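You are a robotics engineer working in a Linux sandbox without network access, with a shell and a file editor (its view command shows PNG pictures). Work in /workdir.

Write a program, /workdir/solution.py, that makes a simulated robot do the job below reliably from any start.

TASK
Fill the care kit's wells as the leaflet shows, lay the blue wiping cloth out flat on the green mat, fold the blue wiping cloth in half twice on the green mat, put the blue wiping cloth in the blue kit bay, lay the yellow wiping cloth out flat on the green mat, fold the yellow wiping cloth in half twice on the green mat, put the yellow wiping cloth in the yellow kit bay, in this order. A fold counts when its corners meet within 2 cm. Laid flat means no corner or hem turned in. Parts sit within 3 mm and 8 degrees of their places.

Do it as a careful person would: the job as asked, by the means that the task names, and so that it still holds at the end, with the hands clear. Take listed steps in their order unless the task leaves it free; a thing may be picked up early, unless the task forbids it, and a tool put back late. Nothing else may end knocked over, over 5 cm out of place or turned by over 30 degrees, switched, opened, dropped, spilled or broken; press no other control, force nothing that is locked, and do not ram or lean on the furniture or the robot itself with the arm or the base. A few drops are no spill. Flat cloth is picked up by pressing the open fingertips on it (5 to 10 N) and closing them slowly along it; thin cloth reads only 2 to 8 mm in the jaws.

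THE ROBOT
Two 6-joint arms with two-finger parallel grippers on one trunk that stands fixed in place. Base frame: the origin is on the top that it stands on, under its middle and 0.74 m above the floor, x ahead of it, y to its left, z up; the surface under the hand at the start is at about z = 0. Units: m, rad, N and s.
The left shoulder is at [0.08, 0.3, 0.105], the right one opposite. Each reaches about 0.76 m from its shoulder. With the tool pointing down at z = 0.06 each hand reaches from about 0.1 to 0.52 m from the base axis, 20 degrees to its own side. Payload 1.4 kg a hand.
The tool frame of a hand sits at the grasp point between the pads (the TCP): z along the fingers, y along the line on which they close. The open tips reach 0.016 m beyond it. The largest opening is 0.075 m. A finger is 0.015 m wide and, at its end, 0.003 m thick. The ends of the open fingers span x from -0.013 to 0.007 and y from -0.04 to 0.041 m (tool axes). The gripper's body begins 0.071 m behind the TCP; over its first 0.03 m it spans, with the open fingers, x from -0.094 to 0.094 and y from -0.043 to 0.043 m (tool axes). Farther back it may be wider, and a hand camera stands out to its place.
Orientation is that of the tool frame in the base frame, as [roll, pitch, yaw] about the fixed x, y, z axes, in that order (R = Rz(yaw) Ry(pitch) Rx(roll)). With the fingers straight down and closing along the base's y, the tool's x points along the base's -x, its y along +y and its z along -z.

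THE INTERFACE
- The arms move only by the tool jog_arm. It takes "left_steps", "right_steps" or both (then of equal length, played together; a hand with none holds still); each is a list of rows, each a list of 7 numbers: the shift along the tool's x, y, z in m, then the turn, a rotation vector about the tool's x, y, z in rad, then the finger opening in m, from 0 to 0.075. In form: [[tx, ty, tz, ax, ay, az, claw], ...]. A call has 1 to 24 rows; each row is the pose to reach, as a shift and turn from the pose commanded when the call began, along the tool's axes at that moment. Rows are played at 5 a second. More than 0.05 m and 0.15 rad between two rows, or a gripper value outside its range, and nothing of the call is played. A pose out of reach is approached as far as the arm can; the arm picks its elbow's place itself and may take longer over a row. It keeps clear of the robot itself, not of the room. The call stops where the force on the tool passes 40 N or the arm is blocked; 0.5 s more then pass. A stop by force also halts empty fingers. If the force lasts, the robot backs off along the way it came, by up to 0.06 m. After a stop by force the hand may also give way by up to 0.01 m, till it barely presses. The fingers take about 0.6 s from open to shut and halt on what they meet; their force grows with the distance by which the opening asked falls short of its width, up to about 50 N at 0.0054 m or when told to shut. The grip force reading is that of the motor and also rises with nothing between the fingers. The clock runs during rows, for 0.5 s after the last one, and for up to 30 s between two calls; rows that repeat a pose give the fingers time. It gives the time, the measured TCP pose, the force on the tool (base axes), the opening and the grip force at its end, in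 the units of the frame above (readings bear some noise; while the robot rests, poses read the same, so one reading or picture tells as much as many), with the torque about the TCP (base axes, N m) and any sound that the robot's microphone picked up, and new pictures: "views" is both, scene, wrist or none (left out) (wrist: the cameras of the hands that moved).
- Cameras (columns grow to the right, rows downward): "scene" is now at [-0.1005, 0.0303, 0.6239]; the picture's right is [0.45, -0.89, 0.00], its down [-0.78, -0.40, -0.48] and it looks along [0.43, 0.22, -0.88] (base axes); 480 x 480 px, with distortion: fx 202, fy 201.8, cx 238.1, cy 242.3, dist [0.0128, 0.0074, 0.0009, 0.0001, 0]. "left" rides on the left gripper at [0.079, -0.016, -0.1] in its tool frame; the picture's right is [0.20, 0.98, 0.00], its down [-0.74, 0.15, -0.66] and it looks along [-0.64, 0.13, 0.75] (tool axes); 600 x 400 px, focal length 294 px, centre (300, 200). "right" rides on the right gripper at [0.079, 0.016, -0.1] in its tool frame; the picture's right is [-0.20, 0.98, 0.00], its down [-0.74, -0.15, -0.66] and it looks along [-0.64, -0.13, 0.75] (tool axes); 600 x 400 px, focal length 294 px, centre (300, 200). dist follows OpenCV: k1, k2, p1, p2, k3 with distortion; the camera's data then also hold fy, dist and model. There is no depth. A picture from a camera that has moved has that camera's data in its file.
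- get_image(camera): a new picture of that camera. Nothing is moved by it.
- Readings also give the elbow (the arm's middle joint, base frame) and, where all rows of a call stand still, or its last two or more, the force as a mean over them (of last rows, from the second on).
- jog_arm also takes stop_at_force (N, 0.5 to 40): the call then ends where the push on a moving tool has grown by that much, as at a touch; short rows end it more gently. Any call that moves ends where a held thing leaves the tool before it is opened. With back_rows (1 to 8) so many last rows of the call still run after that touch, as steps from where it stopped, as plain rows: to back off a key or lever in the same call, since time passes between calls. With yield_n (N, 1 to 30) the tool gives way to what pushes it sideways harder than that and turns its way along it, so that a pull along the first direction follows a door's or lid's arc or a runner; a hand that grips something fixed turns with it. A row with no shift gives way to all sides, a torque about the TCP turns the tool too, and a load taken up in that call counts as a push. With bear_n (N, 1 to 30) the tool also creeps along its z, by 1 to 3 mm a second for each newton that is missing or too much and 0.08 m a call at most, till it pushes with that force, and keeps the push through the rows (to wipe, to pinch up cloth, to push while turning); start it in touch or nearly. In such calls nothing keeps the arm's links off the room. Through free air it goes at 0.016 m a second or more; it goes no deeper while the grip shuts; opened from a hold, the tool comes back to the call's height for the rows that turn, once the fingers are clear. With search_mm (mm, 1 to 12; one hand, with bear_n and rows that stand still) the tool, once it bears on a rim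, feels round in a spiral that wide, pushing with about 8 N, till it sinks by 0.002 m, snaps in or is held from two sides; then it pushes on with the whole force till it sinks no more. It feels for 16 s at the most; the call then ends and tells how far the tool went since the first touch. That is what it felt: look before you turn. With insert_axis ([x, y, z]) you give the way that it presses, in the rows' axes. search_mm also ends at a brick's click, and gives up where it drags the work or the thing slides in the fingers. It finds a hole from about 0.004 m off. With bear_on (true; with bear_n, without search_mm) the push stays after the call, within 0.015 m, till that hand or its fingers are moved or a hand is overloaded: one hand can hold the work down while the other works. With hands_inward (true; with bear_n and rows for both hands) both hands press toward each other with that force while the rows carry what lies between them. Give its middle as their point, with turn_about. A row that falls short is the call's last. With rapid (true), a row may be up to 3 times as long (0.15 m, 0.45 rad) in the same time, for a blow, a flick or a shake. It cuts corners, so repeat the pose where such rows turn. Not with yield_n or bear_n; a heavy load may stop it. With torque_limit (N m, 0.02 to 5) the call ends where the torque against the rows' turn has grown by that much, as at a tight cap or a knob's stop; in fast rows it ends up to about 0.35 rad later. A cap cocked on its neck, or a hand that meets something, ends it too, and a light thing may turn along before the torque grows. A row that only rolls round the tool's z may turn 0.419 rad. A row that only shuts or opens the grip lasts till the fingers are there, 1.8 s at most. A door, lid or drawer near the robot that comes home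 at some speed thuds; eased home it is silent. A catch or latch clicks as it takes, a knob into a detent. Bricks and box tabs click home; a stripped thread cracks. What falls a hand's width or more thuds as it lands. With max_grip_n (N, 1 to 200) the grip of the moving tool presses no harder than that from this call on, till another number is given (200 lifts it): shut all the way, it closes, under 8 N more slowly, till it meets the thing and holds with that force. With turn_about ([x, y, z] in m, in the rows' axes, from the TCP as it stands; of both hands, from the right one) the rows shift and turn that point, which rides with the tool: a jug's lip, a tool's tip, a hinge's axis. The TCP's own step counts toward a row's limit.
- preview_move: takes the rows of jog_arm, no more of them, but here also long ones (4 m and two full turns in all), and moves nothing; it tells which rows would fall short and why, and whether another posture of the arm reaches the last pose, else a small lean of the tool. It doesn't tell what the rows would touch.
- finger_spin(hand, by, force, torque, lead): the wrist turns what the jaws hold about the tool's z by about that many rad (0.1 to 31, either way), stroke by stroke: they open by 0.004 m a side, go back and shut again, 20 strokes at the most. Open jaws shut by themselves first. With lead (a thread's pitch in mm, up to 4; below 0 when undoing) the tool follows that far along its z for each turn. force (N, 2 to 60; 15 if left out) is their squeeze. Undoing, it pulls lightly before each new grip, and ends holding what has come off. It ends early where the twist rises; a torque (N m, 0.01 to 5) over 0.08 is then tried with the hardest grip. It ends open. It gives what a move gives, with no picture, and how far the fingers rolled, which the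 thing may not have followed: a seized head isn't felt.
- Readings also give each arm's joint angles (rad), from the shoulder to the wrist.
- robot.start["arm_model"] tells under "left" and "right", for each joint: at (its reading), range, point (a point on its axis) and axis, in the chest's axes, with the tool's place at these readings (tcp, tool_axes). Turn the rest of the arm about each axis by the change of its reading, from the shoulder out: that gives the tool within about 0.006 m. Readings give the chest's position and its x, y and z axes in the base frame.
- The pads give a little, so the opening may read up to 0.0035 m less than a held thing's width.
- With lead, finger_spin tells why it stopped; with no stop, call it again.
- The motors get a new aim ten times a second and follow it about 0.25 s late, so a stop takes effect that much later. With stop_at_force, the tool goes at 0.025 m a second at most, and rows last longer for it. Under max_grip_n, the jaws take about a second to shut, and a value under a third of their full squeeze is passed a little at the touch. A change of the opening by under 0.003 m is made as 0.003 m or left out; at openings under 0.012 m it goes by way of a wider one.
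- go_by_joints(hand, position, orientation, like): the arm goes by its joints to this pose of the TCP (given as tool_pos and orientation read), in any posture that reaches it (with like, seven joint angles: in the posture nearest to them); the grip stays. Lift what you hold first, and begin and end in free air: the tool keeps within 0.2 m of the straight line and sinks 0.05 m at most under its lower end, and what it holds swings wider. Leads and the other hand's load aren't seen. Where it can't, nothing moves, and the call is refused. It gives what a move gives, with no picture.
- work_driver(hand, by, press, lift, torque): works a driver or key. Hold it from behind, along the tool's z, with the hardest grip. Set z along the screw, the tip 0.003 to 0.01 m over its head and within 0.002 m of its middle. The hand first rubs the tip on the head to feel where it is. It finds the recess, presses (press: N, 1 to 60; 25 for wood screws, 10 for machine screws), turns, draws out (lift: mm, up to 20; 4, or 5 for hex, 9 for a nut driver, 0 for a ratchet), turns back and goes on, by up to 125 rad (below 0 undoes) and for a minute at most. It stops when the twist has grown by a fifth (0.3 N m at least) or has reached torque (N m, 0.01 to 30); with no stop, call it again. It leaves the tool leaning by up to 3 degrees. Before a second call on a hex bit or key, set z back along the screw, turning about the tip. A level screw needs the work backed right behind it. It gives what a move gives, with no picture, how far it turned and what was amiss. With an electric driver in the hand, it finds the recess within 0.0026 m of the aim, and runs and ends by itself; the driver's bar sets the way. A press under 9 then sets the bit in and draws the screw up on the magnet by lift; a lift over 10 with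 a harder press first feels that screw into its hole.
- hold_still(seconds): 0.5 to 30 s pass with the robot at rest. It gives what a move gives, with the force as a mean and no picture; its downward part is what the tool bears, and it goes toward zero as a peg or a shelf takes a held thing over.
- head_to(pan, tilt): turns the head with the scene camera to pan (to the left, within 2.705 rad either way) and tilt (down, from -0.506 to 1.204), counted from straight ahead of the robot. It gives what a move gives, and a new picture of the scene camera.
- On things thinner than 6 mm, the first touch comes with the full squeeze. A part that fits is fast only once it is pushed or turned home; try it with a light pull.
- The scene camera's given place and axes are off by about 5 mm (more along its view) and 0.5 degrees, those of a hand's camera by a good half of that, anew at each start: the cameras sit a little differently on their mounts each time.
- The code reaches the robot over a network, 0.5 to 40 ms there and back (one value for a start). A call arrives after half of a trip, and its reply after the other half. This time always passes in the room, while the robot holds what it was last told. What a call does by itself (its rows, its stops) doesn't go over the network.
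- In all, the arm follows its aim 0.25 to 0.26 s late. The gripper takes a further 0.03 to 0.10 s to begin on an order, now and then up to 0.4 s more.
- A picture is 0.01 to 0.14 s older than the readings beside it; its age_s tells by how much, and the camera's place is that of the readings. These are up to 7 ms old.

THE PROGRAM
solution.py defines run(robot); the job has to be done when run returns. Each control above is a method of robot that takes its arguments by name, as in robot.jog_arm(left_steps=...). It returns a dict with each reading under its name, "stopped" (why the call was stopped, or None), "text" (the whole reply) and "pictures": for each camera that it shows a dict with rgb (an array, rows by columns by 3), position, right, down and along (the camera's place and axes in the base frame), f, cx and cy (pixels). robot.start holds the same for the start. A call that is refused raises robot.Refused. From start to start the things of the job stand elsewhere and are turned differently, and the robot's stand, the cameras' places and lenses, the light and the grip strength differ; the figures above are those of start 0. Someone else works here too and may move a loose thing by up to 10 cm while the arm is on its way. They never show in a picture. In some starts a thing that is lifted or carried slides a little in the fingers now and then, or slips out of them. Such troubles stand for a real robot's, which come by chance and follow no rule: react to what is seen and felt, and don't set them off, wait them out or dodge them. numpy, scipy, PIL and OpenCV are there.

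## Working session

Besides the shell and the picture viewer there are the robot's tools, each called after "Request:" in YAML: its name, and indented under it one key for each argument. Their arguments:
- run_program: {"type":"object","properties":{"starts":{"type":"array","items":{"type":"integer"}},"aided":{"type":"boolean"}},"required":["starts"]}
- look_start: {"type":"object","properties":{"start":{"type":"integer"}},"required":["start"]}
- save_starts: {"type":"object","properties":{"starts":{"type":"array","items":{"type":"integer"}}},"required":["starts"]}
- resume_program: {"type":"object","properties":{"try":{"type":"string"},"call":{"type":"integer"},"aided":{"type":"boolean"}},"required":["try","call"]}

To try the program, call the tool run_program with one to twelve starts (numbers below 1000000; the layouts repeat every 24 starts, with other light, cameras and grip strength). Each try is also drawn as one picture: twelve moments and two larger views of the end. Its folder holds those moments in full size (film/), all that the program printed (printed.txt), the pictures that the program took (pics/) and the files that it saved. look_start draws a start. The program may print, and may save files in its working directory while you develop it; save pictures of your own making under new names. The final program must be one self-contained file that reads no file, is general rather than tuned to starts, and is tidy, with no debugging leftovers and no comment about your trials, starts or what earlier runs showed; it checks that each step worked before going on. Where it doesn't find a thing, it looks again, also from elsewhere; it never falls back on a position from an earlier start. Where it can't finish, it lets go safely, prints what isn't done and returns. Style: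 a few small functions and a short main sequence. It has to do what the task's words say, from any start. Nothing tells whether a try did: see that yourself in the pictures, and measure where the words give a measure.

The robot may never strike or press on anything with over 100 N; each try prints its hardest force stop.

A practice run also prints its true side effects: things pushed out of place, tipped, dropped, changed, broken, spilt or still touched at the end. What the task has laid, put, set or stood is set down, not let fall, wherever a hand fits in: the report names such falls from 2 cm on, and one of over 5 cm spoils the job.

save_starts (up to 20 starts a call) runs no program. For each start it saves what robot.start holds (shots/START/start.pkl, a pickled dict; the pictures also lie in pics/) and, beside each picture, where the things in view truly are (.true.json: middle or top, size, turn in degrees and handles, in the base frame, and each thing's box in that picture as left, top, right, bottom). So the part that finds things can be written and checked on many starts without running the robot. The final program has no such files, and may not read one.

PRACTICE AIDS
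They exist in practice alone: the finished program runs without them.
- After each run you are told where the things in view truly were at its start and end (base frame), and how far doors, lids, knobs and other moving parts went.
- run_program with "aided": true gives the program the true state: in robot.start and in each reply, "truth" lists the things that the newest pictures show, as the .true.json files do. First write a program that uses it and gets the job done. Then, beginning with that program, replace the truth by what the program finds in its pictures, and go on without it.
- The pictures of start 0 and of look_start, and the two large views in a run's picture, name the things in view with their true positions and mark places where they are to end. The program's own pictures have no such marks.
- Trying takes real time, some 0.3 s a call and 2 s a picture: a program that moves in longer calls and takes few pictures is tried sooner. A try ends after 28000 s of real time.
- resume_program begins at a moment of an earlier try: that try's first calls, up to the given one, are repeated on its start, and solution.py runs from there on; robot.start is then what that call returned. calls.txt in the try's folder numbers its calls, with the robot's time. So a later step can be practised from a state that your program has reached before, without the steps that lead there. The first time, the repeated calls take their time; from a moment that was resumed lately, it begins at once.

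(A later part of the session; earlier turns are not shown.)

```bash
cd /workdir && cat src/cloth.py
```

```text
# ---------------------------------------------------------------- seeing the cloths

SIDE, CELL = 0.295, 0.002
Corner = namedtuple("Corner", "index point inward merit")


def tip_of(pose):
    return apply(pose, TIP)


def rest_pose(arm):
    return hand_pose(arm.base + (0.3, 0, 0.2), 0, 0.4)


def overlook(rig, centre):
    """A hand's view from above. The pictures with open and with shut jaws make up for what the fingers hide."""
    arm, other = rig.arms if centre[1] > 0 else rig.arms[::-1]
    swings = np.sign(arm.axes[0, 2]) * heading(centre - arm.base) + np.linspace(-0.6, 0.6, 13)
    postures = np.array(list(itertools.product(swings, np.linspace(-0.6, 0.45, 8), np.linspace(0.7, 1.7, 6), [1.45],
                                               np.linspace(1.0, 2.15, 6), [-1.9, -1.5, -1.1, 1.1, 1.5, 1.9])))
    cameras = arm.true_pose(postures) @ arm.mount
    local = apply(np.linalg.inv(cameras), centre + 0.26 * ahead(np.pi / 4 + np.arange(4) * np.pi / 2))
    crowding = (np.abs(local[..., :2] / local[..., 2:].clip(0.01) + [0, 0.14]) / [1.0, 0.53]).max((1, 2))
    cost = (3 * crowding.clip(0.97) + norm(cameras[:, :3, 3] - centre - 0.38 * UP)
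            + 0.02 * np.abs(postures - arm.goal).max(1))
    rig.swing({arm: arm.true_pose(postures[cost.argmin()]), other: rest_pose(other)}, {arm: 0})
    shut = rig.snap(arm)
    rig.set_grip(arm, [OPEN])
    view = rig.look(arm)
    covered = [ndimage.binary_dilation(each.labels == HIDDEN, iterations=4) for each in (view, shut)]
    view.labels = np.select([~covered[0], ~covered[1]], [view.labels, shut.labels], HIDDEN)
    return view


def cloth_outline(rig, view, colour):
    """The outline of the largest patch of that colour outside the tray, counter-clockwise and evenly spaced."""
    grid = np.stack(np.meshgrid(np.arange(-0.1, 0.7, CELL), np.arange(-0.5, 0.8, CELL), [0.004]), -1)[:, :, 0]
    mask = (view.label_at(view.project(grid)) == colour) & (floor_height(rig, grid) <= MAT_TOP)
    mask = ndimage.binary_opening(ndimage.binary_closing(mask, iterations=2), np.ones((2, 2)))
    contours = cv2.findContours(mask.astype(np.uint8), cv2.RETR_EXTERNAL, cv2.CHAIN_APPROX_NONE)[0]
    contour = max(contours, key=cv2.contourArea, default=None)
    if contour is None or cv2.contourArea(contour) * CELL ** 2 < 0.06 * SIDE ** 2:
        return None
    points = ndimage.gaussian_filter1d(grid[contour[::-1, 0, 1], contour[::-1, 0, 0]], 1, axis=0, mode="wrap")
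    run = np.cumsum(norm(points - np.roll(points, 1, 0)))
    return np.transpose([np.interp(np.arange(0, run[-1], CELL), run, values, period=run[-1]) for values in points.T])


def area_of(outline):
    return cv2.contourArea(outline[:, :2].astype(np.float32))


def middle_of(outline):
    return (outline.min(0) + outline.max(0)) / 2


def sight_cloth(rig, colour, guess=None):
    """The cloth's outline from above. It is sought at `guess`, then by the head, then all over the table."""
    def guesses():
        if guess is not None:
            yield guess
        rig.swing({arm: rest_pose(arm) for arm in rig.arms})
        if (rough := cloth_outline(rig, rig.look(), colour)) is not None:
            yield middle_of(rough)
        yield from apply(rig.mat, [(0, 0, 0), (0, -0.3, 0), (-0.17, -0.3, 0), (0, -0.55, 0)])

    for centre in guesses():
        for _ in range(3):
            view = overlook(rig, centre)
            outline = cloth_outline(rig, view, colour)
            if outline is None:
                break
            margin = view.project(outline + 0.008 * unit(outline - middle_of(outline)))
            if norm(middle_of(outline) - centre) < (0.03 if (view.label_at(margin) == HIDDEN).any() else 0.13):
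                return outline
            centre = middle_of(outline)
    raise Trouble("it is not to be seen")


def corners_of(outline):
    """The outline's sharp points; they lie on the hem. Their merit is highest where they look like true corners."""
    def wedge(count):
        before, after = (unit(np.roll(outline, way * count, 0) - np.roll(outline, way * 2, 0)) for way in (1, -1))
        return (heading(before) - heading(after)) % (2 * np.pi), unit(before + after)

    (near, _), (angle, inward), (far, _) = wedge(6), wedge(12), wedge(24)
    sharpness = near + angle
    peaks = (sharpness == ndimage.minimum_filter1d(sharpness, 17, mode="wrap")) & (angle < 2.5)
    merit = 1 - (np.abs(near - 1.65) + np.abs(angle - 1.6) + 0.5 * np.abs(far - 1.57).clip(max=0.6)) / 1.5
    return [Corner(index, outline[index], inward[index], merit[index]) for index in np.flatnonzero(peaks)]


def rectangle_of(outline):
    """The corners of the four-sided shape whose sides follow the outline, and how far the outline strays from it."""
    box = np.c_[cv2.boxPoints(cv2.minAreaRect(outline[:, :2].astype(np.float32))), outline[:4, 2]]
    for _ in range(2):
        sides = np.linspace(box, np.roll(box, -1, 0), 60, axis=1)
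        side, spot = np.divmod(norm(outline[:, None] - sides.reshape(-1, 3)).argmin(1), 60)
        groups = [outline[(side == index) & (spot > 3) & (spot < 56), :2] for index in range(4)]
        if min(map(len, groups)) < 10:
            return box, np.inf
        lines = np.array([cv2.fitLine(group.astype(np.float32), cv2.DIST_L1, 0, 1e-4, 1e-3).ravel() for group in groups])
        lines = np.cross(np.c_[lines[:, :2], np.zeros(4)], np.c_[lines[:, 2:], np.ones(4)])
        crossings = np.cross(np.roll(lines, 1, 0), lines)
        box[:, :2] = crossings[:, :2] / crossings[:, 2:]
    apart = norm(outline[:, None] - np.linspace(box, np.roll(box, -1, 0), 100).reshape(-1, 3))
    return box, max(apart.min(0).max(), apart.min(1).max())


# ---------------------------------------------------------------- handling the cloths

CORNER_DEPTH, EDGE_DEPTH, PINCH_GAP, PINCH_FORCE, BRUSH_SLOPE = 0.026, 0.046, 0.007, 7, 0.036
LAID_OUT = SIDE / 2 * np.array([(-1, 1, 0), (-1, -1, 0), (1, -1, 0), (1, 1, 0)]) + (0.01, 0.01, 0.004)
POLE = np.array([-0.03, 0, 0])
Pinch = namedtuple("Pinch", "pose inward depth cost")


def pinches_at(rig, arm, point, inward, depth=CORNER_DEPTH):
    """The ways, one for each side that the camera can be on, to pinch the cloth's edge at this point."""
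    tip = point + inward * (depth - PINCH_GAP) / 2
    tip[2] = floor_height(rig, tip)
    turns, tilts = np.radians(np.mgrid[-40:41:5, -20:35:3].reshape(2, -1))
    stowed = {part: well_pose(rig, part) for part in PARTS}
    ways = []
    for side in (-1, 1):
        poses = hand_pose(tip, heading(inward) + side * np.pi / 2 + turns, tilts)
        points = apply(poses, hand_points(OPEN))
        fits = (np.minimum(arm.room(poses), arm.room(raised(poses, 0.02))) > 0.06) & (
            norm((points - POLE)[..., :2]).min(1) > 0.1) & (norm((points - arm.base)[..., :2]).min(1) > 0.065) & (
            clearance(poses, hand_points(OPEN), stowed) > 0.01)
        cost = np.where(fits, 2 * turns ** 2 + 0.7 * tilts ** 2, np.inf)
        if fits.any():
            pose = poses[cost.argmin()]
            ways.append(Pinch(pose, pose[:3, 1] * np.sign(pose[:3, 1] @ inward), depth, cost.min()))
    return ways


def arms_apart(rig, left, right):
    """The least distance between the two hands and forearms at these poses."""
    clouds = []
    for arm, pose in zip(rig.arms, (left, right)):
        links = arm.chain(arm.solve(pose))
        knots = np.array([*(apply(links[joint], arm.points[joint]) for joint in (2, 3)), apply(pose, (-0.044, 0, -0.09))])
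        bones = np.linspace(knots[:-1], knots[1:], 8).reshape(-1, 1, 3) + 0.04 * np.vstack([np.eye(3), -np.eye(3)])
        clouds.append(np.vstack([apply(pose, hand_points(OPEN)[::5]), bones.reshape(-1, 3)]))
    return norm(clouds[0][:, None] - clouds[1]).min()


def glide(rig, ways, **options):
    """Like `move`, with the fingers leaning outward wherever the reach demands it."""
    rig.move({arm: arm.leaned(np.array(poses), 0.055) for arm, poses in ways.items()}, room=0.03, **options)


def come_down(rig, poses, widths):
    rig.swing({arm: arm.leaned(raised(pose, 0.08)) for arm, pose in poses.items()}, widths)
    glide(rig, {arm: [raised(pose, 0.015), pose] for arm, pose in poses.items()}, speed=0.09)


def ease_off(rig, arms, height):
    """Lifts pressing fingertips straight up from where friction has kept them, so that nothing is dragged."""
    paths = {}
    for arm in arms:
        shifts = (tip_of(arm.pose) - tip_of(arm.aim)) * [1, 1, 0] + np.outer(np.linspace(0, height, 4), UP)
        paths[arm] = np.vstack([arm.command, arm.solve(arm.leaned(frame(shifts) @ arm.aim))])
    rig.follow(paths, 0.1)


def pinch(rig, pinches):
    """Presses the open fingertips down astride the edge, shuts them slowly and lifts the edge a little."""
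    come_down(rig, {arm: way.pose for arm, way in pinches.items()},
              {arm: way.depth + PINCH_GAP for arm, way in pinches.items()})
    for _ in range(4):
        with contextlib.suppress(Trouble):  # The robot stops if the rising cloth touches the pads and leaves them again.
            rig.press(pinches, PINCH_FORCE)
            widths = np.r_[np.arange(max(arm.width for arm in pinches) - 0.004, 0.0119, -0.004), 0, 0]
            rig.play({arm: np.tile(arm.goal, (len(widths), 1)) for arm in pinches}, dict.fromkeys(pinches, widths), True)
            break
    ease_off(rig, pinches, 0.012)
    check_held(pinches)


def check_held(arms):
    for arm in arms:
        if arm.width < 0.0006:
            raise Trouble(f"the {arm.side} hand holds no cloth")


def release(rig, arms, opening=0.03):
    glide(rig, {arm: [arm.aim] for arm in arms}, grips=dict.fromkeys(arms, opening), rest=2)
    glide(rig, {arm: [raised(arm.aim, 0.08)] for arm in arms}, speed=0.1)


def smooth(rig, point, inward, start=0.042, stroke=0.06):
    """Pins the cloth with one finger, `start` inside its edge, while the other one brushes out over that edge."""
    arm = rig.left
    way = min(pinches_at(rig, arm, point + inward * (start - stroke + PINCH_GAP), inward, stroke - PINCH_GAP),
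              key=lambda each: each.cost)
    middle = tip_of(way.pose)
    pose = frame(middle + way.inward * stroke / 2, np.cross(UP, way.inward) * BRUSH_SLOPE) @ frame(-middle) @ way.pose
    come_down(rig, {arm: pose}, {arm: 0})
    rig.press([arm], 4)
    widths = np.linspace(0, stroke, 11)[1:]
    rig.play({arm: arm.solve(frame(np.outer(widths / 2, BRUSH_SLOPE * UP - way.inward)) @ pose)}, {arm: widths}, True)
    ease_off(rig, [arm], 0.06)


def drag(rig, point, shift):
    """Slides the top layer along under the shut fingertips."""
    arm = rig.left
    pose = arm.leaned(hand_pose(np.r_[point[:2], MAT_TOP], heading(point - arm.base), 0), 0.1)
    come_down(rig, {arm: pose}, {arm: 0})
    rig.press([arm], 2)
    goal = tip_of(arm.pose) + shift
    for _ in range(2):
        glide(rig, {arm: [frame((goal - tip_of(arm.pose)) * [1, 1, 0]) @ arm.aim]}, speed=0.03, trimmed=True)
    ease_off(rig, [arm], 0.06)


def choose_pair(rig, outline, luck):
    """Pinches for both hands, best at the two ends of a hem; None if there are none."""
    corners = corners_of(outline)
    ways = [[(corner, way) for corner in corners for way in pinches_at(rig, arm, corner.point, corner.inward)]
            for arm in rig.arms]
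    whims = {corner.index: luck.normal(0, 0.15) for corner in corners}
    pairs = []
    for (first, left), (second, right) in itertools.product(*ways):
        line = first.point - second.point
        around = CELL * abs(wrap(first.index - second.index, len(outline)))
        hem = abs(norm(line) - SIDE) < 0.035 and around < 1.15 * norm(line)
        diagonal = norm(line) > SIDE + 0.035 and min(first.merit, second.merit) > 0.5
        facing = sum(way.pose[:3, 0] @ line > 0 for way in (left, right))
        merit = (first.merit + second.merit + 1.2 * hem - 1.5 * diagonal + 4 * min(norm(line), 0.26) - 0.2 * facing
                 - left.cost - right.cost + 0.3 * unit(line)[1] + whims[first.index] + whims[second.index])
        if norm(line) > 0.15 and unit(line)[1] > -0.3:
            pairs.append((merit, left, right))
    for _, left, right in sorted(pairs, key=lambda pair: -pair[0]):
        if arms_apart(rig, left.pose, right.pose) > 0.04:
            return dict(zip(rig.arms, (left, right)))
    return None


def lay_by_two(rig, pinches):
    """Lifts the cloth by two points, draws it taut between them and trails it back over the mat."""
    pinch(rig, pinches)
    line = tip_of(rig.left.aim) - tip_of(rig.right.aim)
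    yaws = np.radians([pair[int(arm.aim[:3, 0] @ line > 0)] for arm, pair in zip(rig.arms, ((50, -75), (130, -40)))])

    def hold(span, *places, **options):
        glide(rig, {arm: [rig.mat @ hand_pose((x, y + min(0, 0.16 - span / 2) + side * span / 2, z), yaw, 0) for x, y, z in places]
                    for arm, side, yaw in zip(rig.arms, (1, -1), yaws)}, **options)
        check_held(pinches)
        return norm(tip_of(rig.left.pose) - tip_of(rig.right.pose))

    glide(rig, {arm: [raised(arm.aim, 0.12)] for arm in rig.arms})
    for span in np.arange(max(norm(line) - 0.01, 0.2), 1.5 * SIDE, 0.018):
        taut = hold(span, (0.08, -0.04, 0.33))
        if span - taut > 0.008:
            break
    hold(taut, (0.24, -0.02, 0.32), rest=2)
    hold(taut - 0.004, (-0.04, 0.01, 0.04), (-0.12, 0.01, 0.008), speed=0.13)
    release(rig, rig.arms)


def lay_by_one(rig, outline, luck):
    """Lets the cloth hang from one point, so that its folds fall open, and trails it over the mat."""
    ways = [(corner.merit - way.cost + luck.normal(0, 0.15), arm, way) for corner in corners_of(outline)
            for arm in rig.arms for way in pinches_at(rig, arm, corner.point, corner.inward)]
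    if not ways:
        raise Trouble("no edge of it is within reach")
    _, arm, way = max(ways, key=lambda each: each[0])
    pinch(rig, {arm: way})
    places = np.array([(0.11, -0.4, 0.44), (0.11, -0.4, 0.37), (0.03, -0.04, 0.07), (0.02, 0, 0.006)])
    places[:, 1] += 0.13 if arm is rig.left else -0.06
    glide(rig, {arm: [raised(arm.aim, 0.15), *rig.mat @ hand_pose(places, 0.3, 0)]}, speed=0.2)
    release(rig, [arm])


def set_down(rig):
    """Lowers whatever cloth the hands still hold on to the mat and lets go of it."""
    holding = [arm for arm in rig.arms if arm.grip == 0 and arm.width > 0.0006]
    if holding:
        middle = np.mean([tip_of(arm.aim) for arm in holding], 0)
        shift = (rig.mat[:3, 3] - middle - (0, 0.08, 0)) * [1, 1, 0] * (middle[2] > 0.05)
        idle = [arm for arm in rig.arms if arm not in holding]
        for arm in idle:
            rise(rig, arm)
            rig.swing({arm: rest_pose(arm)})
        glide(rig, {arm: [frame(shift) @ arm.aim, hand_pose((tip_of(arm.aim) + shift) * [1, 1, 0] + 0.015 * UP,
                                                            yaw_of(arm.aim), 0)] for arm in holding})
    glide(rig, {arm: [arm.aim] for arm in rig.arms}, grips=dict.fromkeys(rig.arms, 0.03), rest=1)
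    for arm in rig.arms:
        rise(rig, arm)


def sides_of(box):
    return norm(box - np.roll(box, -1, 0))


def flat_corners(rig, colour, outline):
    """Smooths the corners of a cloth that lies open in its place on the mat. Gives them, or None if it is not flat."""
    for round in range(3):
        box, stray = rectangle_of(outline)
        box = in_order(rig, box)
        if stray > 0.03 or norm(box - apply(rig.mat, LAID_OUT)).max() > 0.022:
            break
        blunt = box[norm(box[:, None] - outline).min(1) > 0.006]
        if round and stray < 0.008 and sides_of(box).min() > SIDE - 0.012:
            return box, outline
        if round < 2:
            for corner in np.unique([*blunt, *box[:2 * (round == 0)]], axis=0):
                smooth(rig, corner, unit(box.mean(0) - corner))
            outline = sight_cloth(rig, colour, box.mean(0))
    return None, outline


def spread(rig, colour, luck, guess=None):
    """Lays the cloth out again and again until it lies flat on the mat; gives its corners."""
    last = 0
    for _ in range(6):
        box, outline = flat_corners(rig, colour, sight_cloth(rig, colour, guess))
        if box is not None:
            return box
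        pair = area_of(outline) > min(last + 0.05 * SIDE ** 2, 0.6 * SIDE ** 2) and choose_pair(rig, outline, luck)
        try:
            lay_by_two(rig, pair) if pair else lay_by_one(rig, outline, luck)
            guess, last = rig.mat[:3, 3], area_of(outline) if pair else 0
        except Trouble as trouble:
            print(trouble)
            set_down(rig)
            guess = middle_of(outline)
    raise Trouble("it would not lie flat")


def in_order(rig, box):
    """The corners as near left, near right, far right, far left."""
    return box[np.argsort((heading(box - box.mean(0)) - heading(rig.mat[:, 1])) % (2 * np.pi))]


def yaw_of(pose):
    return heading(pose[:, 1]) - np.pi / 2


def arch(first, last, profile, yaw, turn=0.0):
    """Hand poses between two points, from a profile of shares of the way and heights; the hand turns on the way."""
    shares, heights = np.transpose(profile)
    return hand_pose(first + np.outer(shares, last - first) + np.outer(heights, UP), yaw + turn * shares, 0)


def mirrored(way, first, last):
    """Where the cloth under the inner finger has to go for a fold that brings `first` on to `last`."""
    held, across = tip_of(way.pose) + way.inward * (way.depth + PINCH_GAP) / 2, unit(last - first)
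    return held + across * ((first + last - 2 * held) @ across)


def fold_across(rig, box):
    """Brings the near corners on to the far ones, a hand on each."""
    inward = unit(box.mean(0) - box)
    pinches = {arm: min(pinches_at(rig, arm, box[index], inward[index]), key=lambda way: way.pose[1, 0])
               for index, arm in enumerate(rig.arms)}
    pinch(rig, pinches)

    def carry(inset, *profile, **options):
        ends = box + np.sqrt(2) * inset * inward
        glide(rig, {arm: arch(ends[index], ends[3 - index], profile, yaw_of(pinches[arm].pose), turn)
                    for arm, index, turn in zip(rig.arms, (0, 1), (1.2, -1.4))}, **options)
        check_held(rig.arms)

    carry(0.008, (0.05, 0.025), (0.3, 0.08), (0.5, 0.09), speed=0.1, rest=1)
    inset = (SIDE - norm(tip_of(rig.left.pose) - tip_of(rig.right.pose))) / 2 + 0.002
    print('inset', inset)
    carry(inset, (0.6, 0.065), (0.85, 0.022), (1, 0.008), speed=0.06, rest=4)
    release(rig, rig.arms)
    rig.swing({rig.right: rest_pose(rig.right)})
    for index in (3, 2):
        smooth(rig, box[index], inward[index])


def fold_along(rig, box):
    """Brings the left edge on to the right one, held at its middle."""
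    arm, first, last = rig.left, box[[0, 3]].mean(0), box[[1, 2]].mean(0)
    way = min(pinches_at(rig, arm, first, unit(last - first), EDGE_DEPTH), key=lambda each: each.cost)
    pinch(rig, {arm: way})
    glide(rig, {arm: arch(arm.aim, mirrored(way, box[3], box[2]) + 0.012 * UP, 0)}, speed=0.1)
    release(rig, [arm], 0.05)


def put_in_bay(rig, colour, box):
    """Lifts the folded cloth by the middle of its last fold and trails it into its bay."""
    arm, spine, hems = rig.left, box[[0, 3]].mean(0), box[[1, 2]].mean(0)
    pinch(rig, {arm: min(pinches_at(rig, arm, spine, unit(hems - spine)), key=lambda each: each.cost)})
    bay = rig.tray @ level(BAY_X[colour], 0, 0, TRAY_FLOOR)
    lift = [frame(share * (hems - spine) + height * UP) @ arm.aim for share, height in ((0.2, 0.07), (0.55, 0.14))]
    glide(rig, {arm: [*lift, bay @ hand_pose((0, -0.075, 0.17), 0, 0)]}, speed=0.1, rest=3)
    glide(rig, {arm: bay @ hand_pose([(0, -0.072, 0.135), (0, -0.01, 0.095), (0, 0.04, 0.04), (0, 0.052, 0.008)], 0, 0)}, speed=0.07)
    release(rig, [arm])
```

```bash
cd /workdir && cat src/parts.py src/main.py
```

```text
# ---------------------------------------------------------------- seeing the parts

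STANDING_SPREAD = np.array([0.01, 0.01, 0.0003, 0.002, 0.002, 0.2])
GRIPPED_SPREAD = np.array([0.002, 0.002, 0.0004, 0.012, 0.012, 0.004])
HELD_SPREAD = np.array([0.0006, 0.0005, 0.002, 0.006, 0.03, 0.02])
LIKE_ENOUGH = 0.6


def band_sides(part, band, count):
    """A band as a prism: its corners at height zero, and the outward direction of the side after each."""
    if part.round:
        angles = np.arange(count) * 2 * np.pi / count
        return ahead(angles) * band[2], ahead(angles + np.pi / count)
    corners = np.array([(1, -1, 0), (1, 1, 0), (-1, 1, 0), (-1, -1, 0)]) * [*band[2:4], 0]
    points = np.linspace(corners, np.roll(corners, -1, 0), count // 4, endpoint=False, axis=1)
    return points.reshape(-1, 3), np.repeat(ahead(np.arange(4) * np.pi / 2), count // 4, 0)


def likeness(view, part, poses):
    """How well the picture's colours match the part at each of these poses; 1 at best."""
    eyes = apply(np.linalg.inv(poses), view.eye)[:, None]
    matched, total, spill = 0, 0, 0
    for band in part.bands:
        ring, outward = band_sides(part, band, 12)
        ring = (ring + np.roll(ring, -1, 0)) / 2
        points = np.vstack([ring + UP * z for z in np.linspace(*band[:2], 7)[1::2]])
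        normals = np.tile(outward, (3, 1)) * (band[1] - band[0]) * (band[2] + band[3]) / 3
        for end, sign in ((part.bands[0], -1), (part.bands[-1], 1)):
            if band is end:
                points = np.vstack([points, 0.8 * ring + UP * band[sign > 0]])
                normals = np.vstack([normals, np.tile(sign * UP * band[2] * band[3], (12, 1))])
        labels = view.label_at(view.project(apply(poses, points)))
        weights = (unit(eyes - points) * normals).sum(-1).clip(0) * (0.5 if band[4] == WHITE else 1)
        matched += (weights * np.where(labels == HIDDEN, 0.4, labels == band[4])).sum(1)
        total += weights.sum(1)
        if band[4] != WHITE:
            sideways = unit(np.cross(eyes, UP))
            beside = sideways * ((sideways * ring).sum(-1).max(1)[:, None, None] + 0.007)
            around = np.hstack([side * beside + UP * z for side in (-1, 1) for z in np.linspace(*band[:2], 3)])
            labels = view.label_at(view.project(apply(poses, around)))
            spill = np.maximum(spill, (labels == band[4]).mean(1))
    return matched / total - 0.6 * spill


def part_edges(part, eye):
    """The part's outline and colour borders as seen from `eye`: points, tangents, outward directions, colours."""
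    edges = []
    for index, band in enumerate(part.bands):
        corners, outward = band_sides(part, band, 48 if part.round else 24)
        middles, along = (corners + np.roll(corners, -1, 0)) / 2, np.cross(UP, outward)
        facing = ((eye - middles) * outward).sum(1) > 0
        found = [(point + UP * band[0], way, -UP) for point, way in zip(middles[facing], along[facing])]
        if band is part.bands[-1]:
            found += [(point + UP * band[1], way, UP) for point, way in zip(middles[~facing], along[~facing])]
        found += [(corner + UP * z, UP, unit(corner)) for corner in corners[facing != np.roll(facing, 1)]
                  for z in np.arange(band[0] + 0.002, band[1] - 0.001, 0.0025)]
        points, tangents, directions = np.reshape(found, (-1, 3, 3)).swapaxes(0, 1)
        seen = np.ones(len(points), bool)
        for above in part.bands[index + 1:]:
            for z in np.linspace(*above[:2], 3):
                cut = (points + (eye - points) * (z - points[:, 2:]) / (eye[2] - points[:, 2:]))[:, :2] / above[2:4]
                seen &= (norm(cut) if part.round else np.abs(cut).max(1)) > 0.99
        edges.append((points[seen], tangents[seen], directions[seen], np.full(seen.sum(), band[4])))
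    return [np.concatenate(values) for values in zip(*edges)]


def seek_edges(view, part, pose, reach):
    """The part's edge points, which of them the view shows within `reach` pixels, and where."""
    points, tangents, outward, colours = part_edges(part, apply(np.linalg.inv(pose), view.eye))
    return points, *view.edges(apply(pose, points), tangents @ pose[:3, :3].T, outward @ pose[:3, :3].T, colours, reach)


def fit_part(view, part, pose, pivot, spread):
    """Fits the part's edges, letting it shift and turn in the frame `pivot` by about `spread`."""
    twist, inside = np.zeros(6), np.linalg.inv(pivot) @ pose
    for reach in (8, 5, 3, 2):
        twists = twist + 1e-6 * np.eye(7, 6, -1)
        poses = pivot @ frame(twists[:, :3], twists[:, 3:]) @ inside
        points, found, pixels, normals = seek_edges(view, part, poses[0], reach)
        misses = ((view.project(apply(poses, points[found])) - pixels) * normals).sum(-1)
        twist += robust_step((misses[1:] - misses[0]).T / 1e-6, misses[0], np.diag(spread ** -2.0), twist, reach)[0]
    return pivot @ frame(twist[:3], twist[3:]) @ inside


def floor_height(rig, points):
    """The height of the table, the mat or the tray under these points."""
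    on_mat = np.abs(apply(np.linalg.inv(rig.mat), points)[..., :2]).max(-1) < MAT_HALF
    x, y, _ = np.moveaxis(apply(np.linalg.inv(rig.tray), points), -1, 0)
    on_tray = (x > TRAY_BOX[0]) & (x < TRAY_BOX[1]) & (y > TRAY_BOX[2]) & (y < TRAY_BOX[3])
    in_bay = (np.abs(np.abs(x) - BAY_X[BLUE]) < BAY_HALF) & (np.abs(y) < BAY_HALF)
    return np.select([in_bay, on_tray, on_mat], [TRAY_FLOOR, TRAY_TOP, MAT_TOP], 0.0)


def spot_standing(rig, view, part, centre, reach):
    """The likeness and the pose of the part where it best fits the view, within `reach` of the pose `centre`."""
    steps = np.arange(-reach, reach, 0.004)
    feet = apply(centre, np.stack(np.meshgrid(steps, steps, [0.0]), -1).reshape(-1, 3))
    feet[:, 2] = floor_height(rig, feet)
    key = next(band for band in part.bands if band[4] != WHITE)
    front = feet + UP * np.mean(key[:2]) + key[3] * unit((view.eye - feet) * [1, 1, 0])
    feet = feet[(view.label_at(view.project(front)) == key[4]) & (feet[:, 2] < TRAY_TOP)
                & (norm(feet - rig.left.base) > 0.075)]
    if not len(feet):
        return 0, None
    turns = np.radians([0] if part.round else np.arange(0, 180, 12))[:, None, None] * UP
    poses = frame(feet, turns).reshape(-1, 4, 4)
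    pose = poses[(likeness(view, part, poses) + 0.15 * (poses[:, 2, 3] == MAT_TOP)).argmax()]
    fit = fit_part(view, part, pose, pose, STANDING_SPREAD)
    return likeness(view, part, fit[None])[0] - 0.1 * (pose[2, 3] != MAT_TOP), fit


def rise(rig, arm):
    """Draws the hand up and, where it is stretched far out, back."""
    out = (arm.aim[:3, 3] - arm.base) * [1, 1, 0]
    shift = UP * max(0, 0.17 - arm.aim[2, 3]) - unit(out) * max(0, norm(out) - 0.46)
    rig.move({arm: [arm.leaned(frame(share * shift) @ arm.aim, 0.01) for share in (0.33, 0.67, 1)]}, speed=0.2)


def survey(rig, wanted):
    """Looks over the mat, from one side after the other; gives the poses of those wanted parts that it sees."""
    best = dict.fromkeys(wanted, (LIKE_ENOUGH, None))
    rise(rig, rig.left)
    for eye, target in (((0, .16), (0, .02)), ((-.03, -.1), (-.03, .02)), ((.08, 0), (-.05, 0)), ((-.05, -.1), (0, -.17)),
                        ((0, .25), (0, .3))):
        view = rig.look_from(rig.left, apply(rig.mat, (*eye, 0.36)), apply(rig.mat, (*target, 0)))
        for part in wanted:
            best[part] = max(best[part], spot_standing(rig, view, part, rig.mat, MAT_HALF + 0.09), key=lambda seen: seen[0])
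        if min(score for score, _ in best.values()) > 0.78:
            break
    return {part: pose for part, (_, pose) in best.items() if pose is not None}


# ---------------------------------------------------------------- filling the wells

def hand_points(width):
    """Points on the fingers, the gripper's plate and the camera, in the tool's frame."""
    fingers = []
    for side in (-1, 1):
        tip, root, _ = finger_corners(width, side).reshape(3, 2, 2, 3)
        fingers.append(np.linspace(*np.linspace(tip, root, 9, axis=1), 6).reshape(-1, 3))
    plate = list(itertools.product(np.linspace(-0.094, 0.01, 7), np.linspace(-0.05, 0.05, 7), [-0.071]))
    camera = list(itertools.product((0.06, 0.08, 0.1), np.linspace(-0.036, 0.036, 5), (-0.08, -0.1, -0.12)))
    return np.vstack([*fingers, plate, camera])


def clearance(poses, points, others):
    """The least distance, for each pose, between these points and the parts in `others`."""
    least = np.full(len(poses), 0.1)
    for part, place in others.items():
        if place is not None:
            local = apply(np.linalg.inv(place) @ poses, points)
            half, height = np.max(part.bands, 0)[2:4], part.bands[-1][1]
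            aside = norm(local[..., :2]) - half[0] if part.round else (np.abs(local[..., :2]) - half).max(-1)
            least = np.minimum(least, np.maximum(aside, np.abs(local[..., 2] - height / 2) - height / 2).min(1))
    return least


def grip_width(part, hold):
    """The part's width between the jaws, given its pose in the tool's frame."""
    half = np.max(part.bands, 0)[2:4]
    return 2 * (half[0] if part.round else np.abs(hold[1, :2]) @ half)


def well_pose(rig, part):
    return rig.tray @ level(part.well_x, WELL_ROW, np.pi / 2, TRAY_FLOOR)


def rate_holds(rig, part, place, yaws, tilt, gap, others):
    """The best hand pose on the part at `place` among these yaws, with its merit (below zero: not usable)."""
    arm, tip = rig.left, apply(place, UP * part.grip_z)
    poses = hand_pose(tip, yaws, tilt)
    hold = np.linalg.inv(poses[0]) @ place
    room = np.minimum(arm.room(poses), arm.room(raised(poses, 0.042)))
    free = clearance(poses, hand_points(min(grip_width(part, hold) + gap, OPEN)), others)
    sight = clearance(poses, np.linspace(arm.mount[:3, 3], hold[:3, 3]), others)
    off_base = norm((apply(poses, arm.mount[:3, 3]) - arm.base)[:, :2])
    twist = np.abs(wrap(yaws - heading(tip - arm.base)))
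    merit = np.where((room > 0.03) & (free > 0.001) & (off_base > 0.085),
                     2 + 40 * free.clip(max=0.012) + 10 * sight.clip(max=0.02) + room.clip(max=0.3)
                     + 3 * off_base.clip(max=0.14) - 0.1 * twist, -9)
    return poses[merit.argmax()], merit.max()


def plan_carry(rig, part, place, goal, others):
    """The hand's poses to take the part at `place` and to set it at `goal`, or None."""
    plans = []
    for tilt in np.radians(np.arange(0, 45, 2)):
        ends = [rate_holds(rig, part, end, np.radians(np.arange(-130, 140, 10)) if part.round
                           else heading(end[None, :, 0]) + across, tilt, gap, others)
                for across in ([0] if part.round else [0, -np.pi / 2, np.pi])
                for end, gap in ((place, 0.022), (goal, 0.006))]
        plans += [(take[1] + put[1] - 2 * tilt ** 2, take[0], put[0]) for take, put in zip(ends[::2], ends[1::2])]
    merit, take, put = max(plans, key=lambda plan: plan[0])
    return (take, put) if merit > 0 else None


def travel(rig, pose, others, load=np.zeros((0, 3)), grip=None):
    """Lifts the left hand as far as needed to clear the parts, swings it over and lowers it to the pose."""
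    arm = rig.left
    points = np.vstack([hand_points(OPEN if grip else arm.width), load])
    for height in np.arange(0.04, 0.26, 0.015):
        ends = [arm.leaned(raised(end, max(0, height - apply(end, TIP)[2])), 0.02) for end in (arm.aim, pose)]
        way = arm.true_pose(np.linspace(*arm.solve(np.array(ends)), 40))
        if apply(way, points)[..., 2].min() > TRAY_TOP + 0.008 and clearance(way, points, others).min() > 0.012:
            break
    rig.move({arm: [ends[0], *way[4::5], arm.leaned(pose, 0)]}, grips={arm: grip or arm.grip})


def take_part(rig, part, pose, places, others):
    """Grips the standing part; gives its pose in the tool's frame."""
    arm, place = rig.left, places[part]
    width = grip_width(part, np.linalg.inv(pose) @ place)
    above = raised(pose, part.bands[-1][1] - part.grip_z + 0.012)
    travel(rig, arm.leaned(above, 0.02), {**others, **places}, grip=min(width + 0.022, OPEN))
    score, places[part] = spot_standing(rig, rig.look(arm), part, place, 0.012)
    if score < LIKE_ENOUGH or norm((places[part] - place)[:3, 3]) > 0.012:
        raise Trouble("it is no longer where it was seen")
    turn = 0 if part.round else wrap(heading(places[part][:, 0]) - heading(place[:, 0]), np.pi)
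    pose = frame(places[part][:3, 3], UP * turn) @ frame(-place[:3, 3]) @ pose
    rig.move({arm: [raised(pose, 0.025), pose]}, speed=0.08)
    rig.settle(arm, pose)
    rig.set_grip(arm, [width + 0.012, width + 0.006, width + 0.002, 0, 0])
    if abs(arm.width - width) > 0.007:
        raise Trouble(f"the jaws closed to {arm.width} m")
    view = rig.look(arm)
    tool = tool_in(view, arm)
    place = level(*places[part][:2, 3], heading(place[:, 0]), place[2, 3])
    place = place @ level(0, 0, wrap(heading(tool[:, 1]) - heading(place[:, 0]), np.pi / 2))
    place = frame(tool[:3, 1] * (tool[:3, 1] @ (tool[:3, 3] - apply(place, UP * part.grip_z)))) @ place
    return np.linalg.inv(tool) @ fit_part(view, part, place, place, GRIPPED_SPREAD)


def tool_in(view, arm):
    """The tool's pose as the registered view of its camera gives it."""
    return view.pose @ np.linalg.inv(arm.camera(arm.errors)) @ arm.pose


def spot_held(view, arm, part, hold):
    """The part's pose in the tool's frame: `hold`, unless the view shows that it has slid."""
    if abs(arm.width - grip_width(part, hold)) > 0.009:
        raise Trouble("it has slipped out of the fingers")
    tool = tool_in(view, arm)
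    starts = [raised(tool, -drop) @ frame(turn=(0, pitch, 0)) @ hold for drop in (0, .005, .01, .015) for pitch in (0, -.15, .15)]
    fits = [fit_part(view, part, start, tool, HELD_SPREAD) for start in starts]
    scores = np.array([seek_edges(view, part, fit, 1)[1].mean() for fit in fits])
    fit = fits[scores.argmax() if scores.max() > scores[0] + 0.1 else 0]
    ends = view.project(apply(np.array([fit, tool @ hold]), [0 * UP, part.bands[-1][1] * UP]))
    return hold if norm(ends[0] - ends[1]).max() < 4 else np.linalg.inv(tool) @ fit


def hand_for(part, goal, hold, like):
    """The tool's pose that brings the held part to `goal`, turned as near to the pose `like` as its shape allows."""
    spin = heading((like @ hold)[:, 0]) - heading(goal[:, 0])
    return goal @ level(0, 0, spin if part.round else spin - wrap(spin, np.pi)) @ np.linalg.inv(hold)


def let_go(rig, part):
    arm = rig.left
    arm.goal = arm.q
    rig.play({arm: arm.q[None]})
    rig.set_grip(arm, [arm.width + 0.008] * 2)
    rig.move({arm: [arm.leaned(raised(arm.aim, by), 0.01) for by in (0.03, part.bands[-1][1] - part.grip_z + 0.018)]},
             speed=0.07)


def insert(rig, part, hold):
    """Lines the held part up over its well, feels round for the opening and sets it down; tells whether it is in."""
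    arm, depth = rig.left, TRAY_TOP - TRAY_FLOOR
    pose = hand_for(part, well_pose(rig, part), hold, arm.pose)
    rig.move({arm: [raised(pose, depth + 0.003)]}, speed=0.04)
    rig.settle(arm, raised(pose, depth + 0.003))
    for aside in (0 * UP, *0.0025 * ahead(np.arange(6) * np.pi / 3)):
        rig.move({arm: frame(aside + np.outer((depth + 0.005, depth - 0.01), UP)) @ pose}, speed=0.03, trimmed=True)
        if (arm.pose @ hold)[2, 3] < TRAY_TOP - 0.0045:
            rig.move({arm: [raised(arm.pose, TRAY_FLOOR - (arm.pose @ hold)[2, 3] - 0.003)]}, speed=0.03)
        if (arm.pose @ hold)[2, 3] < TRAY_FLOOR + 0.009:
            return True
    rig.move({arm: [raised(pose, depth + 0.008)]}, speed=0.04)
    return False


def stow_part(rig, part, places, stowed):
    """Brings one part to its well, or else to a handier place on the mat; tells whether it is in the well."""
    arm, others = rig.left, {**stowed, **{other: place for other, place in places.items() if other is not part}}
    if part not in places:
        raise Trouble("it is not to be seen")
    well = well_pose(rig, part)
    for goal in (well, *(rig.mat @ level(x, y, 1.1, MAT_TOP) for y in (0.1, 0.03, -0.04) for x in (0.03, 0.1, -0.04))):
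        if plan := plan_carry(rig, part, places[part], goal, others):
            break
    else:
        raise Trouble("there is no room to grip it")
    hold = take_part(rig, part, plan[0], places, stowed)
    foot = apply(hold, band_sides(part, part.bands[0], 12)[0])
    travel(rig, raised(hand_for(part, goal, hold, plan[1]), 0.028), others, foot)
    if goal is well:
        for _ in range(2):
            hold = spot_held(rig.look(arm), arm, part, hold)
            if insert(rig, part, hold):
                let_go(rig, part)
                return True
        goal = places[part]
        travel(rig, raised(hand_for(part, goal, hold, plan[0]), 0.028), others, foot)
    hold = spot_held(rig.look(arm), arm, part, hold)
    rig.move({arm: [arm.leaned(raised(hand_for(part, goal, hold, arm.pose), -0.002), 0)]}, speed=0.04)
    let_go(rig, part)
    return False


def fill_wells(rig):
    stowed = {}
    for part in PARTS:
        for attempt in range(3):
            try:
                if stow_part(rig, part, survey(rig, PARTS[len(stowed):]), stowed):
                    break
            except Trouble as trouble:
                print(f"{part.name}: {trouble}")
                let_go(rig, part)
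        stowed[part] = well_pose(rig, part)


def run(robot):
    rig = Rig(robot)
    find_mat_and_tray(rig)
    fill_wells(rig)
    rise(rig, rig.left)
    rig.look_from(rig.left, apply(rig.tray, (0, 0.02, 0.33)), apply(rig.tray, (0, WELL_ROW, 0)))
```

```bash
cd /workdir && cat dev/build.sh dev/log.py dev/log_cloth.py dev/m_c6.py dev/m_c8.py dev/m_c12.py dev/m_c13.py dev/new.sh dev/tops.sh dev/dry.py; ls runs
```

```text
#!/bin/bash
# build.sh [main file] : dev build with logging
cd /workdir; cat src/core.py src/parts.py $(ls src/cloth.py 2>/dev/null) ${1:-src/main.py} dev/log.py dev/log_parts.py $(ls dev/log_cloth.py 2>/dev/null) > solution.py; python3 -c "import solution"


# ======== DEV LOGGING (not part of the final program)
import builtins, os, pickle, time, traceback, functools
np.set_printoptions(suppress=True, linewidth=220, precision=4)
_S = dict(n=0, t=0, truth=None, views=[], t0=time.time(), rig=None, states={}, reply=None)
def print(*a):
    with open('log.txt', 'a') as f: builtins.print(f"[{_S['n']} {_S['t']:.0f}s]", *a, file=f)
class _Tap:
    def __init__(s, robot): s._r = robot; s.start = robot.start; s.Refused = robot.Refused
    def __getattr__(s, name):
        def call(**k):
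            g = _S['rig']
            if g: _S['states'][_S['n']] = (g.state.copy(), g.doubt.astype(np.float64) if name != 'x' else None, [(a.command, a.goal, a.grip) for a in g.arms])
            r = getattr(s._r, name)(**k); _S['n'] += 1; _S['t'] = r.get('time', _S['t'])
            if 'left_tool_pos' in r: _S['reply'] = {a: b for a, b in r.items() if a != 'pictures'}
            if r.get('truth'): _S['truth'] = r['truth']
            known = ('time', 'left_', 'right_', 'left joints allow', 'right joints allow', 'chest', 'head pan', 'stops so far', 'stopped in')
            extra = [l for l in r.get('text', '').split('\n') if l and not l.startswith(known) and name != 'get_image']
            if r.get('stopped') or extra: print('REPLY', name, r.get('stopped'), extra)
            return r
        return call
def _after(owner, name, post):
    f = getattr(owner, name) if owner else globals()[name]
    @functools.wraps(f)
    def g(*a, **k):
        out = f(*a, **k)
        try: post(out, *a, **k)
        except Exception: print('LOGERR', traceback.format_exc())
        return out
    if owner: setattr(owner, name, g)
    else: globals()[name] = g
def _snap(v, rig, arm=None):
    name = arm.side if arm else 'scene'
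    v.meta = dict(k=len(_S['views']), call=_S['n'], cam=name, truth=_S['truth'], width=arm and arm.width, focal=v.focal, centre=v.centre, mat=rig.mat, tray=rig.tray,
                  pose=arm.camera(arm.errors) if arm else v.pose, tool=arm and arm.pose, tools=[a.pose for a in rig.arms], hidden=np.packbits(v.labels == HIDDEN))
    _S['views'].append(v.meta)
def _reg(v, rig, view, arm): v.meta.update(pose=v.pose, mat=rig.mat, tray=rig.tray, tool=arm and arm.pose)
_after(Rig, 'snap', _snap); _after(Rig, 'register', _reg)
_S['plays'] = []
_after(Rig, 'play', lambda o, rig, *a, **k: _S['plays'].append((_S['n'], [(a.command, a.q, _S['reply'][a.side + '_ft_force'], _S['reply'][a.side + '_ft_torque'], a.width) for a in rig.arms])))
_after(Rig, '__init__', lambda o, rig, robot: _S.update(rig=rig))
def _W(): return level(.335, .25) @ np.linalg.inv(_S['rig'].mat)
def _true(name): return [o for o in _S['truth'] or [] if o['name'] == name]
def _show(T): return f"{(T[:3, 3] * 1000).round(1)} {np.degrees(turn_of(T)).round(1)}"
def resumed(robot, run, call):
    """dev: the rig of an earlier try at one of its own calls"""
    d = pickle.load(open(f'/workdir/runs/{run}/dev.pkl', 'rb')); rig = Rig.__new__(Rig); rig.robot = robot
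    st, doubt, arms = d['states'][call]; rig.state = st.copy(); rig.doubt = doubt.copy(); rig.arms = rig.left, rig.right = Arm.__new__(Arm), Arm.__new__(Arm)
    last = [p for n, p in d['plays'] if n <= call][-1]
    for a, (c, g, w), m, sl, p in zip(rig.arms, arms, d['arms'], (Rig.LEFT, Rig.RIGHT), last):
        a.__dict__.update(m); a.errors = rig.state[sl]; a.command, a.goal, a.grip, a.q, a.width = c, g, w, p[1], p[4]
    _S['rig'] = rig; _S['n'] = call; _S['plays'].append((call, last))
    return rig
_run = run
def run(robot):
    try: _run(_Tap(robot))
    except Exception as e: print('Traceback', ' > '.join(f'{f.name}:{f.lineno}' for f in traceback.extract_tb(e.__traceback__) if f.name != 'g'), repr(e))
    g = _S['rig']; _S['states'][_S['n']] = (g.state.copy(), g.doubt, [(a.command, a.goal, a.grip) for a in g.arms])
    last = None
    for n, s in _S['states'].items():
        if last is not None and (s[1] == last).all(): _S['states'][n] = (s[0], last, s[2])
        else: last = s[1]
    pickle.dump(dict(plays=_S['plays'], views=_S['views'], states=_S['states'], arms=[a.__dict__ for a in g.arms]), open('dev.pkl', 'wb'))
    print('END real', round(time.time() - _S['t0']), 'cpu', round(time.process_time()), 'pics', len(_S['views']))
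def _cloths():
    return _true('wiping cloth')
def _cl(near):
    c = min(_cloths(), key=lambda o: norm(np.array(o['centre'][:2]) - near[:2]))
    return c, apply(np.linalg.inv(_W()), np.array(c['own_corners']))
def _mm(P): return (np.array(P) * 1000).round().astype(int).tolist()
def _rep(tag, near=(.33, .22)):
    if not _cloths(): return
    c, P = _cl(np.array(near)); print(tag, _mm(P), 'sides', _mm(norm(P - np.roll(P, -1, 0))), 'open', c['lies_open'], 'top', c['top_z'], {k: v for k, v in c.items() if k not in ('name', 'centre', 'corners', 'own_corners', 'lies_open', 'top_z')} or '')
    return P
def _top(view, pts=None):
    grid = np.stack(np.meshgrid(np.arange(.72, -.22, -.001), np.arange(.62, .02, -.001), [.004]), -1)[:, :, 0][..., [1, 0, 2]]
    return cv2.remap(view.rgb, view.project(grid).astype(np.float32), None, cv2.INTER_LINEAR).clip(0, 255).astype(np.uint8)
def _px(p): return (int(round((.72 - p[1]) * 1000)), int(round((.62 - p[0]) * 1000)))
def _save():
    c = _px(_S['mid']); im = cv2.getRectSubPix(_S['top'], (480, 440), (float(c[0]), float(c[1])))
    cv2.imwrite(_S['topname'], im[..., ::-1])
def _over(view, rig, *a, **k):
    if _S.get('prev') is not None:
        hid = np.unpackbits(view.meta['hidden']).reshape(view.labels.shape) > 0; hid = ndimage.binary_dilation(hid, iterations=4)
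        view.meta['merged'] = view.labels.astype(np.uint8).tobytes().__len__()
        v = View.__new__(View); v.__dict__.update(view.__dict__); v.rgb = np.where(hid[..., None], _S['prev'].rgb, view.rgb); _S['over'] = v
_after(Rig, 'snap', lambda v, *a, **k: _S.update(prev=_S.get('cur'), cur=v))
_after(None, 'overlook', _over)
def _sight(o, rig, colour, *a, **k):
    box, stray = rectangle_of(o); _S.update(top=_top(_S['over']), mid=middle_of(o), topname=f"top_{_S['n']:04d}.png")
    print('SIGHT v', _S['over'].meta['k'], 'area', round(area_of(o) / SIDE ** 2, 2), 'stray', round(stray * 1000, 1), *((_mm(box[:, :2]), _mm(sides_of(box))) if stray < .03 else ()))
    P = _rep('  truth', _S['mid'])
    for p in o[::2]: cv2.circle(_S['top'], _px(p), 0, (255, 255, 255), -1)
    for c in corners_of(o): cv2.putText(_S['top'], f'{c.merit:.1f}', _px(c.point - .012 * c.inward + [-.005, .012, 0]), 0, .45, (0, 0, 0), 1)
    if P is not None:
        for i, p in enumerate(P): cv2.circle(_S['top'], _px(p), 2, (255, 0, 0), -1); cv2.putText(_S['top'], str(i), _px(p + [.004, -.004, 0]), 0, .45, (255, 0, 0), 1)
    _save()
_after(None, 'sight_cloth', _sight)
_pinch = pinch
def pinch(rig, pinches, *a, **k):
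    for arm, w in pinches.items():
        t = tip_of(w.pose)
        if 'top' in _S: cv2.line(_S['top'], _px(t - .018 * w.inward), _px(t + .018 * w.inward), (255, 0, 255) if arm.side == 'left' else (255, 128, 0), 2); _save()
    print('PINCH', [(arm.side, _mm(tip_of(w.pose)[:2]), 'yaw', round(np.degrees(heading(w.pose[:, 1]) - np.pi / 2)), 'tilt', round(np.degrees(np.arccos(min(1, -w.pose[2, 2])))), round(float(w.cost), 2)) for arm, w in pinches.items()])
    try: return _pinch(rig, pinches, *a, **k)
    finally: print('  widths', [arm.width for arm in pinches])
_release = release
def release(rig, outward, *a, **k):
    print('  release at', [_mm(tip_of(m.pose)) for m in outward], 'aim', [_mm(tip_of(m.aim)) for m in outward], [m.width for m in outward]); return _release(rig, outward, *a, **k)
def _spy(name, before=False):
    f = globals()[name]
    def g(rig, *a, **k):
        def shot(tag):
            for m in rig.arms:
                if tip_of(m.aim)[2] < .15: rig.snap(m)
            _rep(f'    {tag} {name}', tip_of(rig.left.aim))
        if before: shot('before')
        out = f(rig, *a, **k); shot('after'); return out
    globals()[name] = g


def run(robot):
    rig = resumed(robot, '033_start1', 347)
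    _spy('pinch'); _spy('release', True); _spy('smooth'); _spy('drag')
    drag(rig, np.array([.32, .35, 0]), np.array([0, .025, 0]))
    drag(rig, np.array([.435, .26, 0]), np.array([.025, 0, 0]))
    box = in_order(rig, rectangle_of(sight_cloth(rig, BLUE, np.array([.34, .25, 0])))[0])
    fold_across(rig, box)
    sight_cloth(rig, BLUE, np.array([.41, .25, 0]))


def run(robot):
    rig = resumed(robot, '019_start1', 284); L, R = rig.arms
    for i, out, yaw in ((0, unit(np.array((1., .3, 0))), -1.2), (3, unit(np.array((1., -1, 0))), .78)):
        rig.snap(); P = _cl(np.array((.38, .22)))[1]; p = P[i] * [1, 1, 0] + (0, 0, .002) - .002 * out
        pose = L.leaned(hand_pose(p, yaw, 0), .08)
        rig.swing({L: L.leaned(raised(pose, .06))}, {L: 0}); glide(rig, {L: [pose]}, speed=.08); rig.press([L], 4); rig.snap(L); rig.snap(); _rep('pressing')
        glide(rig, {L: [raised(pose, .06)]}, speed=.08); rig.snap(L); rig.snap(); _rep('pressed')
    box = in_order(rig, rectangle_of(sight_cloth(rig, BLUE, np.array([.39, .23, 0])))[0])
    global release
    rel = release
    def release(rig, o, *a):
        rig.snap(rig.left); rig.snap(); _rep('before release', tip_of(L.aim)); rel(rig, o, *a); rig.snap(rig.left)
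    _after(None, 'pinch', lambda *a: (rig.snap(rig.left), rig.snap(), _rep('pinched'), print([_mm(tip_of(m.pose)) for m in rig.arms])))
    fold_along(rig, box)
    box = in_order(rig, rectangle_of(sight_cloth(rig, BLUE, np.array([.39, .16, 0])))[0])
    put_in_bay(rig, BLUE, box)
    overlook(rig, np.array([.4, .555, 0])); _rep('end', (.4, .55))


def run(robot):
    rig = resumed(robot, '033_start1', 347)
    _spy('pinch'); _spy('release', True); _spy('smooth')
    spread(rig, BLUE, np.random.default_rng(1), np.array([.32, .23, 0]))


def run(robot):
    rig = resumed(robot, '033_start1', 347); L = rig.left
    _spy('smooth'); _spy('drag')
    for at, by in ((.004, .02), (.001, .02), (.01, .03)):
        rig.snap(); P = _cl(np.array((.38, .22)))[1]; inw = unit((P.mean(0) - P[3]) * [1, 1, 0])
        drag(rig, P[3] + at * inw, inw * by)
        smooth(rig, P[3] - .005 * inw, inw, .055, .07)
#!/bin/bash
# new.sh RUN [cam]: the pictures that a resumed run took itself
cd /workdir; n=$(grep -o 'pics [0-9]*' runs/$1*/log.txt | tail -1 | cut -d' ' -f2); ls runs/$1*/pics/*.png | sort -V | tail -$n | grep "${2:-png}"
#!/bin/bash
# tops.sh RUNGLOB [cols] [scale]: montage of the top-down debug pictures
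cd /workdir; python3 dev/mont.py tmp/a.png ${2:-4} ${3:-1} $(ls runs/$1*/top_*.png)
"""dry run of solution.py on a mock robot (perfect tracking, grey pictures). args: run whose last truth is used"""
import sys,os,pickle,numpy as np
sys.path.insert(0,'/workdir'); os.makedirs('/tmp/'+os.environ.get('N','025')+'_start1',exist_ok=True); os.chdir('/tmp/'+os.environ.get('N','025')+'_start1'); open('log.txt','w')
import solution as S
start=pickle.load(open('/workdir/shots/1/start.pkl','rb'))
views=pickle.load(open(f'/workdir/runs/{sys.argv[1] if len(sys.argv)>1 else "010_start1"}/dev.pkl','rb'))['views']
truth=[v['truth'] for v in views if v['truth'] and sum(o['name']=='wiping cloth' for o in v['truth'])==2][-1]
class Refused(Exception): pass
class R:
    start=start; Refused=Refused; t=0
    def reply(s,**k): return dict(time=R.t,stopped=None,text='',truth=truth,**k)
    def head_to(s,**k): return s.reply()
    def hold_still(s,**k): return s.reply()
    def get_image(s,camera):
        p=dict(start['pictures'][camera]); p['rgb']=p['rgb']*0+150; return s.reply(pictures={camera:p})
    def jog_arm(s,**k):
        out={}
        for a in S._S['rig'].arms:
            q,w=a.q,a.width
            if a.side+'_steps' in k:
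                rows=np.array(k[a.side+'_steps']); P=S.frame(rows[:,:3],rows[:,3:6]); st=np.linalg.inv(np.r_[[np.eye(4)],P[:-1]])@P; m=3 if k.get('rapid') else 1
                if S.norm(st[:,:3,3]).max()>.05*m or S.norm(S.turn_of(st)).max()>.15*m: raise Refused('row too long')
                q=a.inverse(a.chain(a.command)[-1]@a.tool@P[-1]); w=max(rows[-1,6],.003); n=len(rows)
            out.update({a.side+'_joint angles':np.insert(q,2,0),a.side+'_gripper_width':w,a.side+'_ft_force':[0]*3,a.side+'_ft_torque':[0]*3,a.side+'_tool_pos':[0]*3})
        R.t+=n/5+.5
        return s.reply(**out)
import itertools; O=pickle.load(open("/workdir/tmp/outlines.pkl","rb")); O=itertools.cycle([O[int(k)] for k in os.environ.get("FROM","7").split(",")]); S.sight_cloth=lambda rig,*a,**k:(S.overlook(rig,np.array([.33,.24,0])),next(O))[1]
S.run(R()); L=open('log.txt').read().split('\n'); print('\n'.join(l[:200] for l in (L[-14:] if any('Traceback' in l for l in L) else L[-40:])))
003_start0
004_start0
005_start0
005_start13
005_start2
006_start8
007_start0
007_start2
008_start2
009_start2
009_start5
010_start0
010_start1
010_start3
010_start4
010_start6
010_start7
011_start1
012_start1
013_start1
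014_start1
015_start1
016_start1
017_start1
018_start1
019_start1
020_start1
021_start1
022_start1
023_start1
024_start1
025_start1
026_start1
027_start1
028_start1
029_start1
030_start1
031_start1
032_start1
033_start1
034_start1
035_start1
036_start1
037_start1
038_start1
039_start1
```

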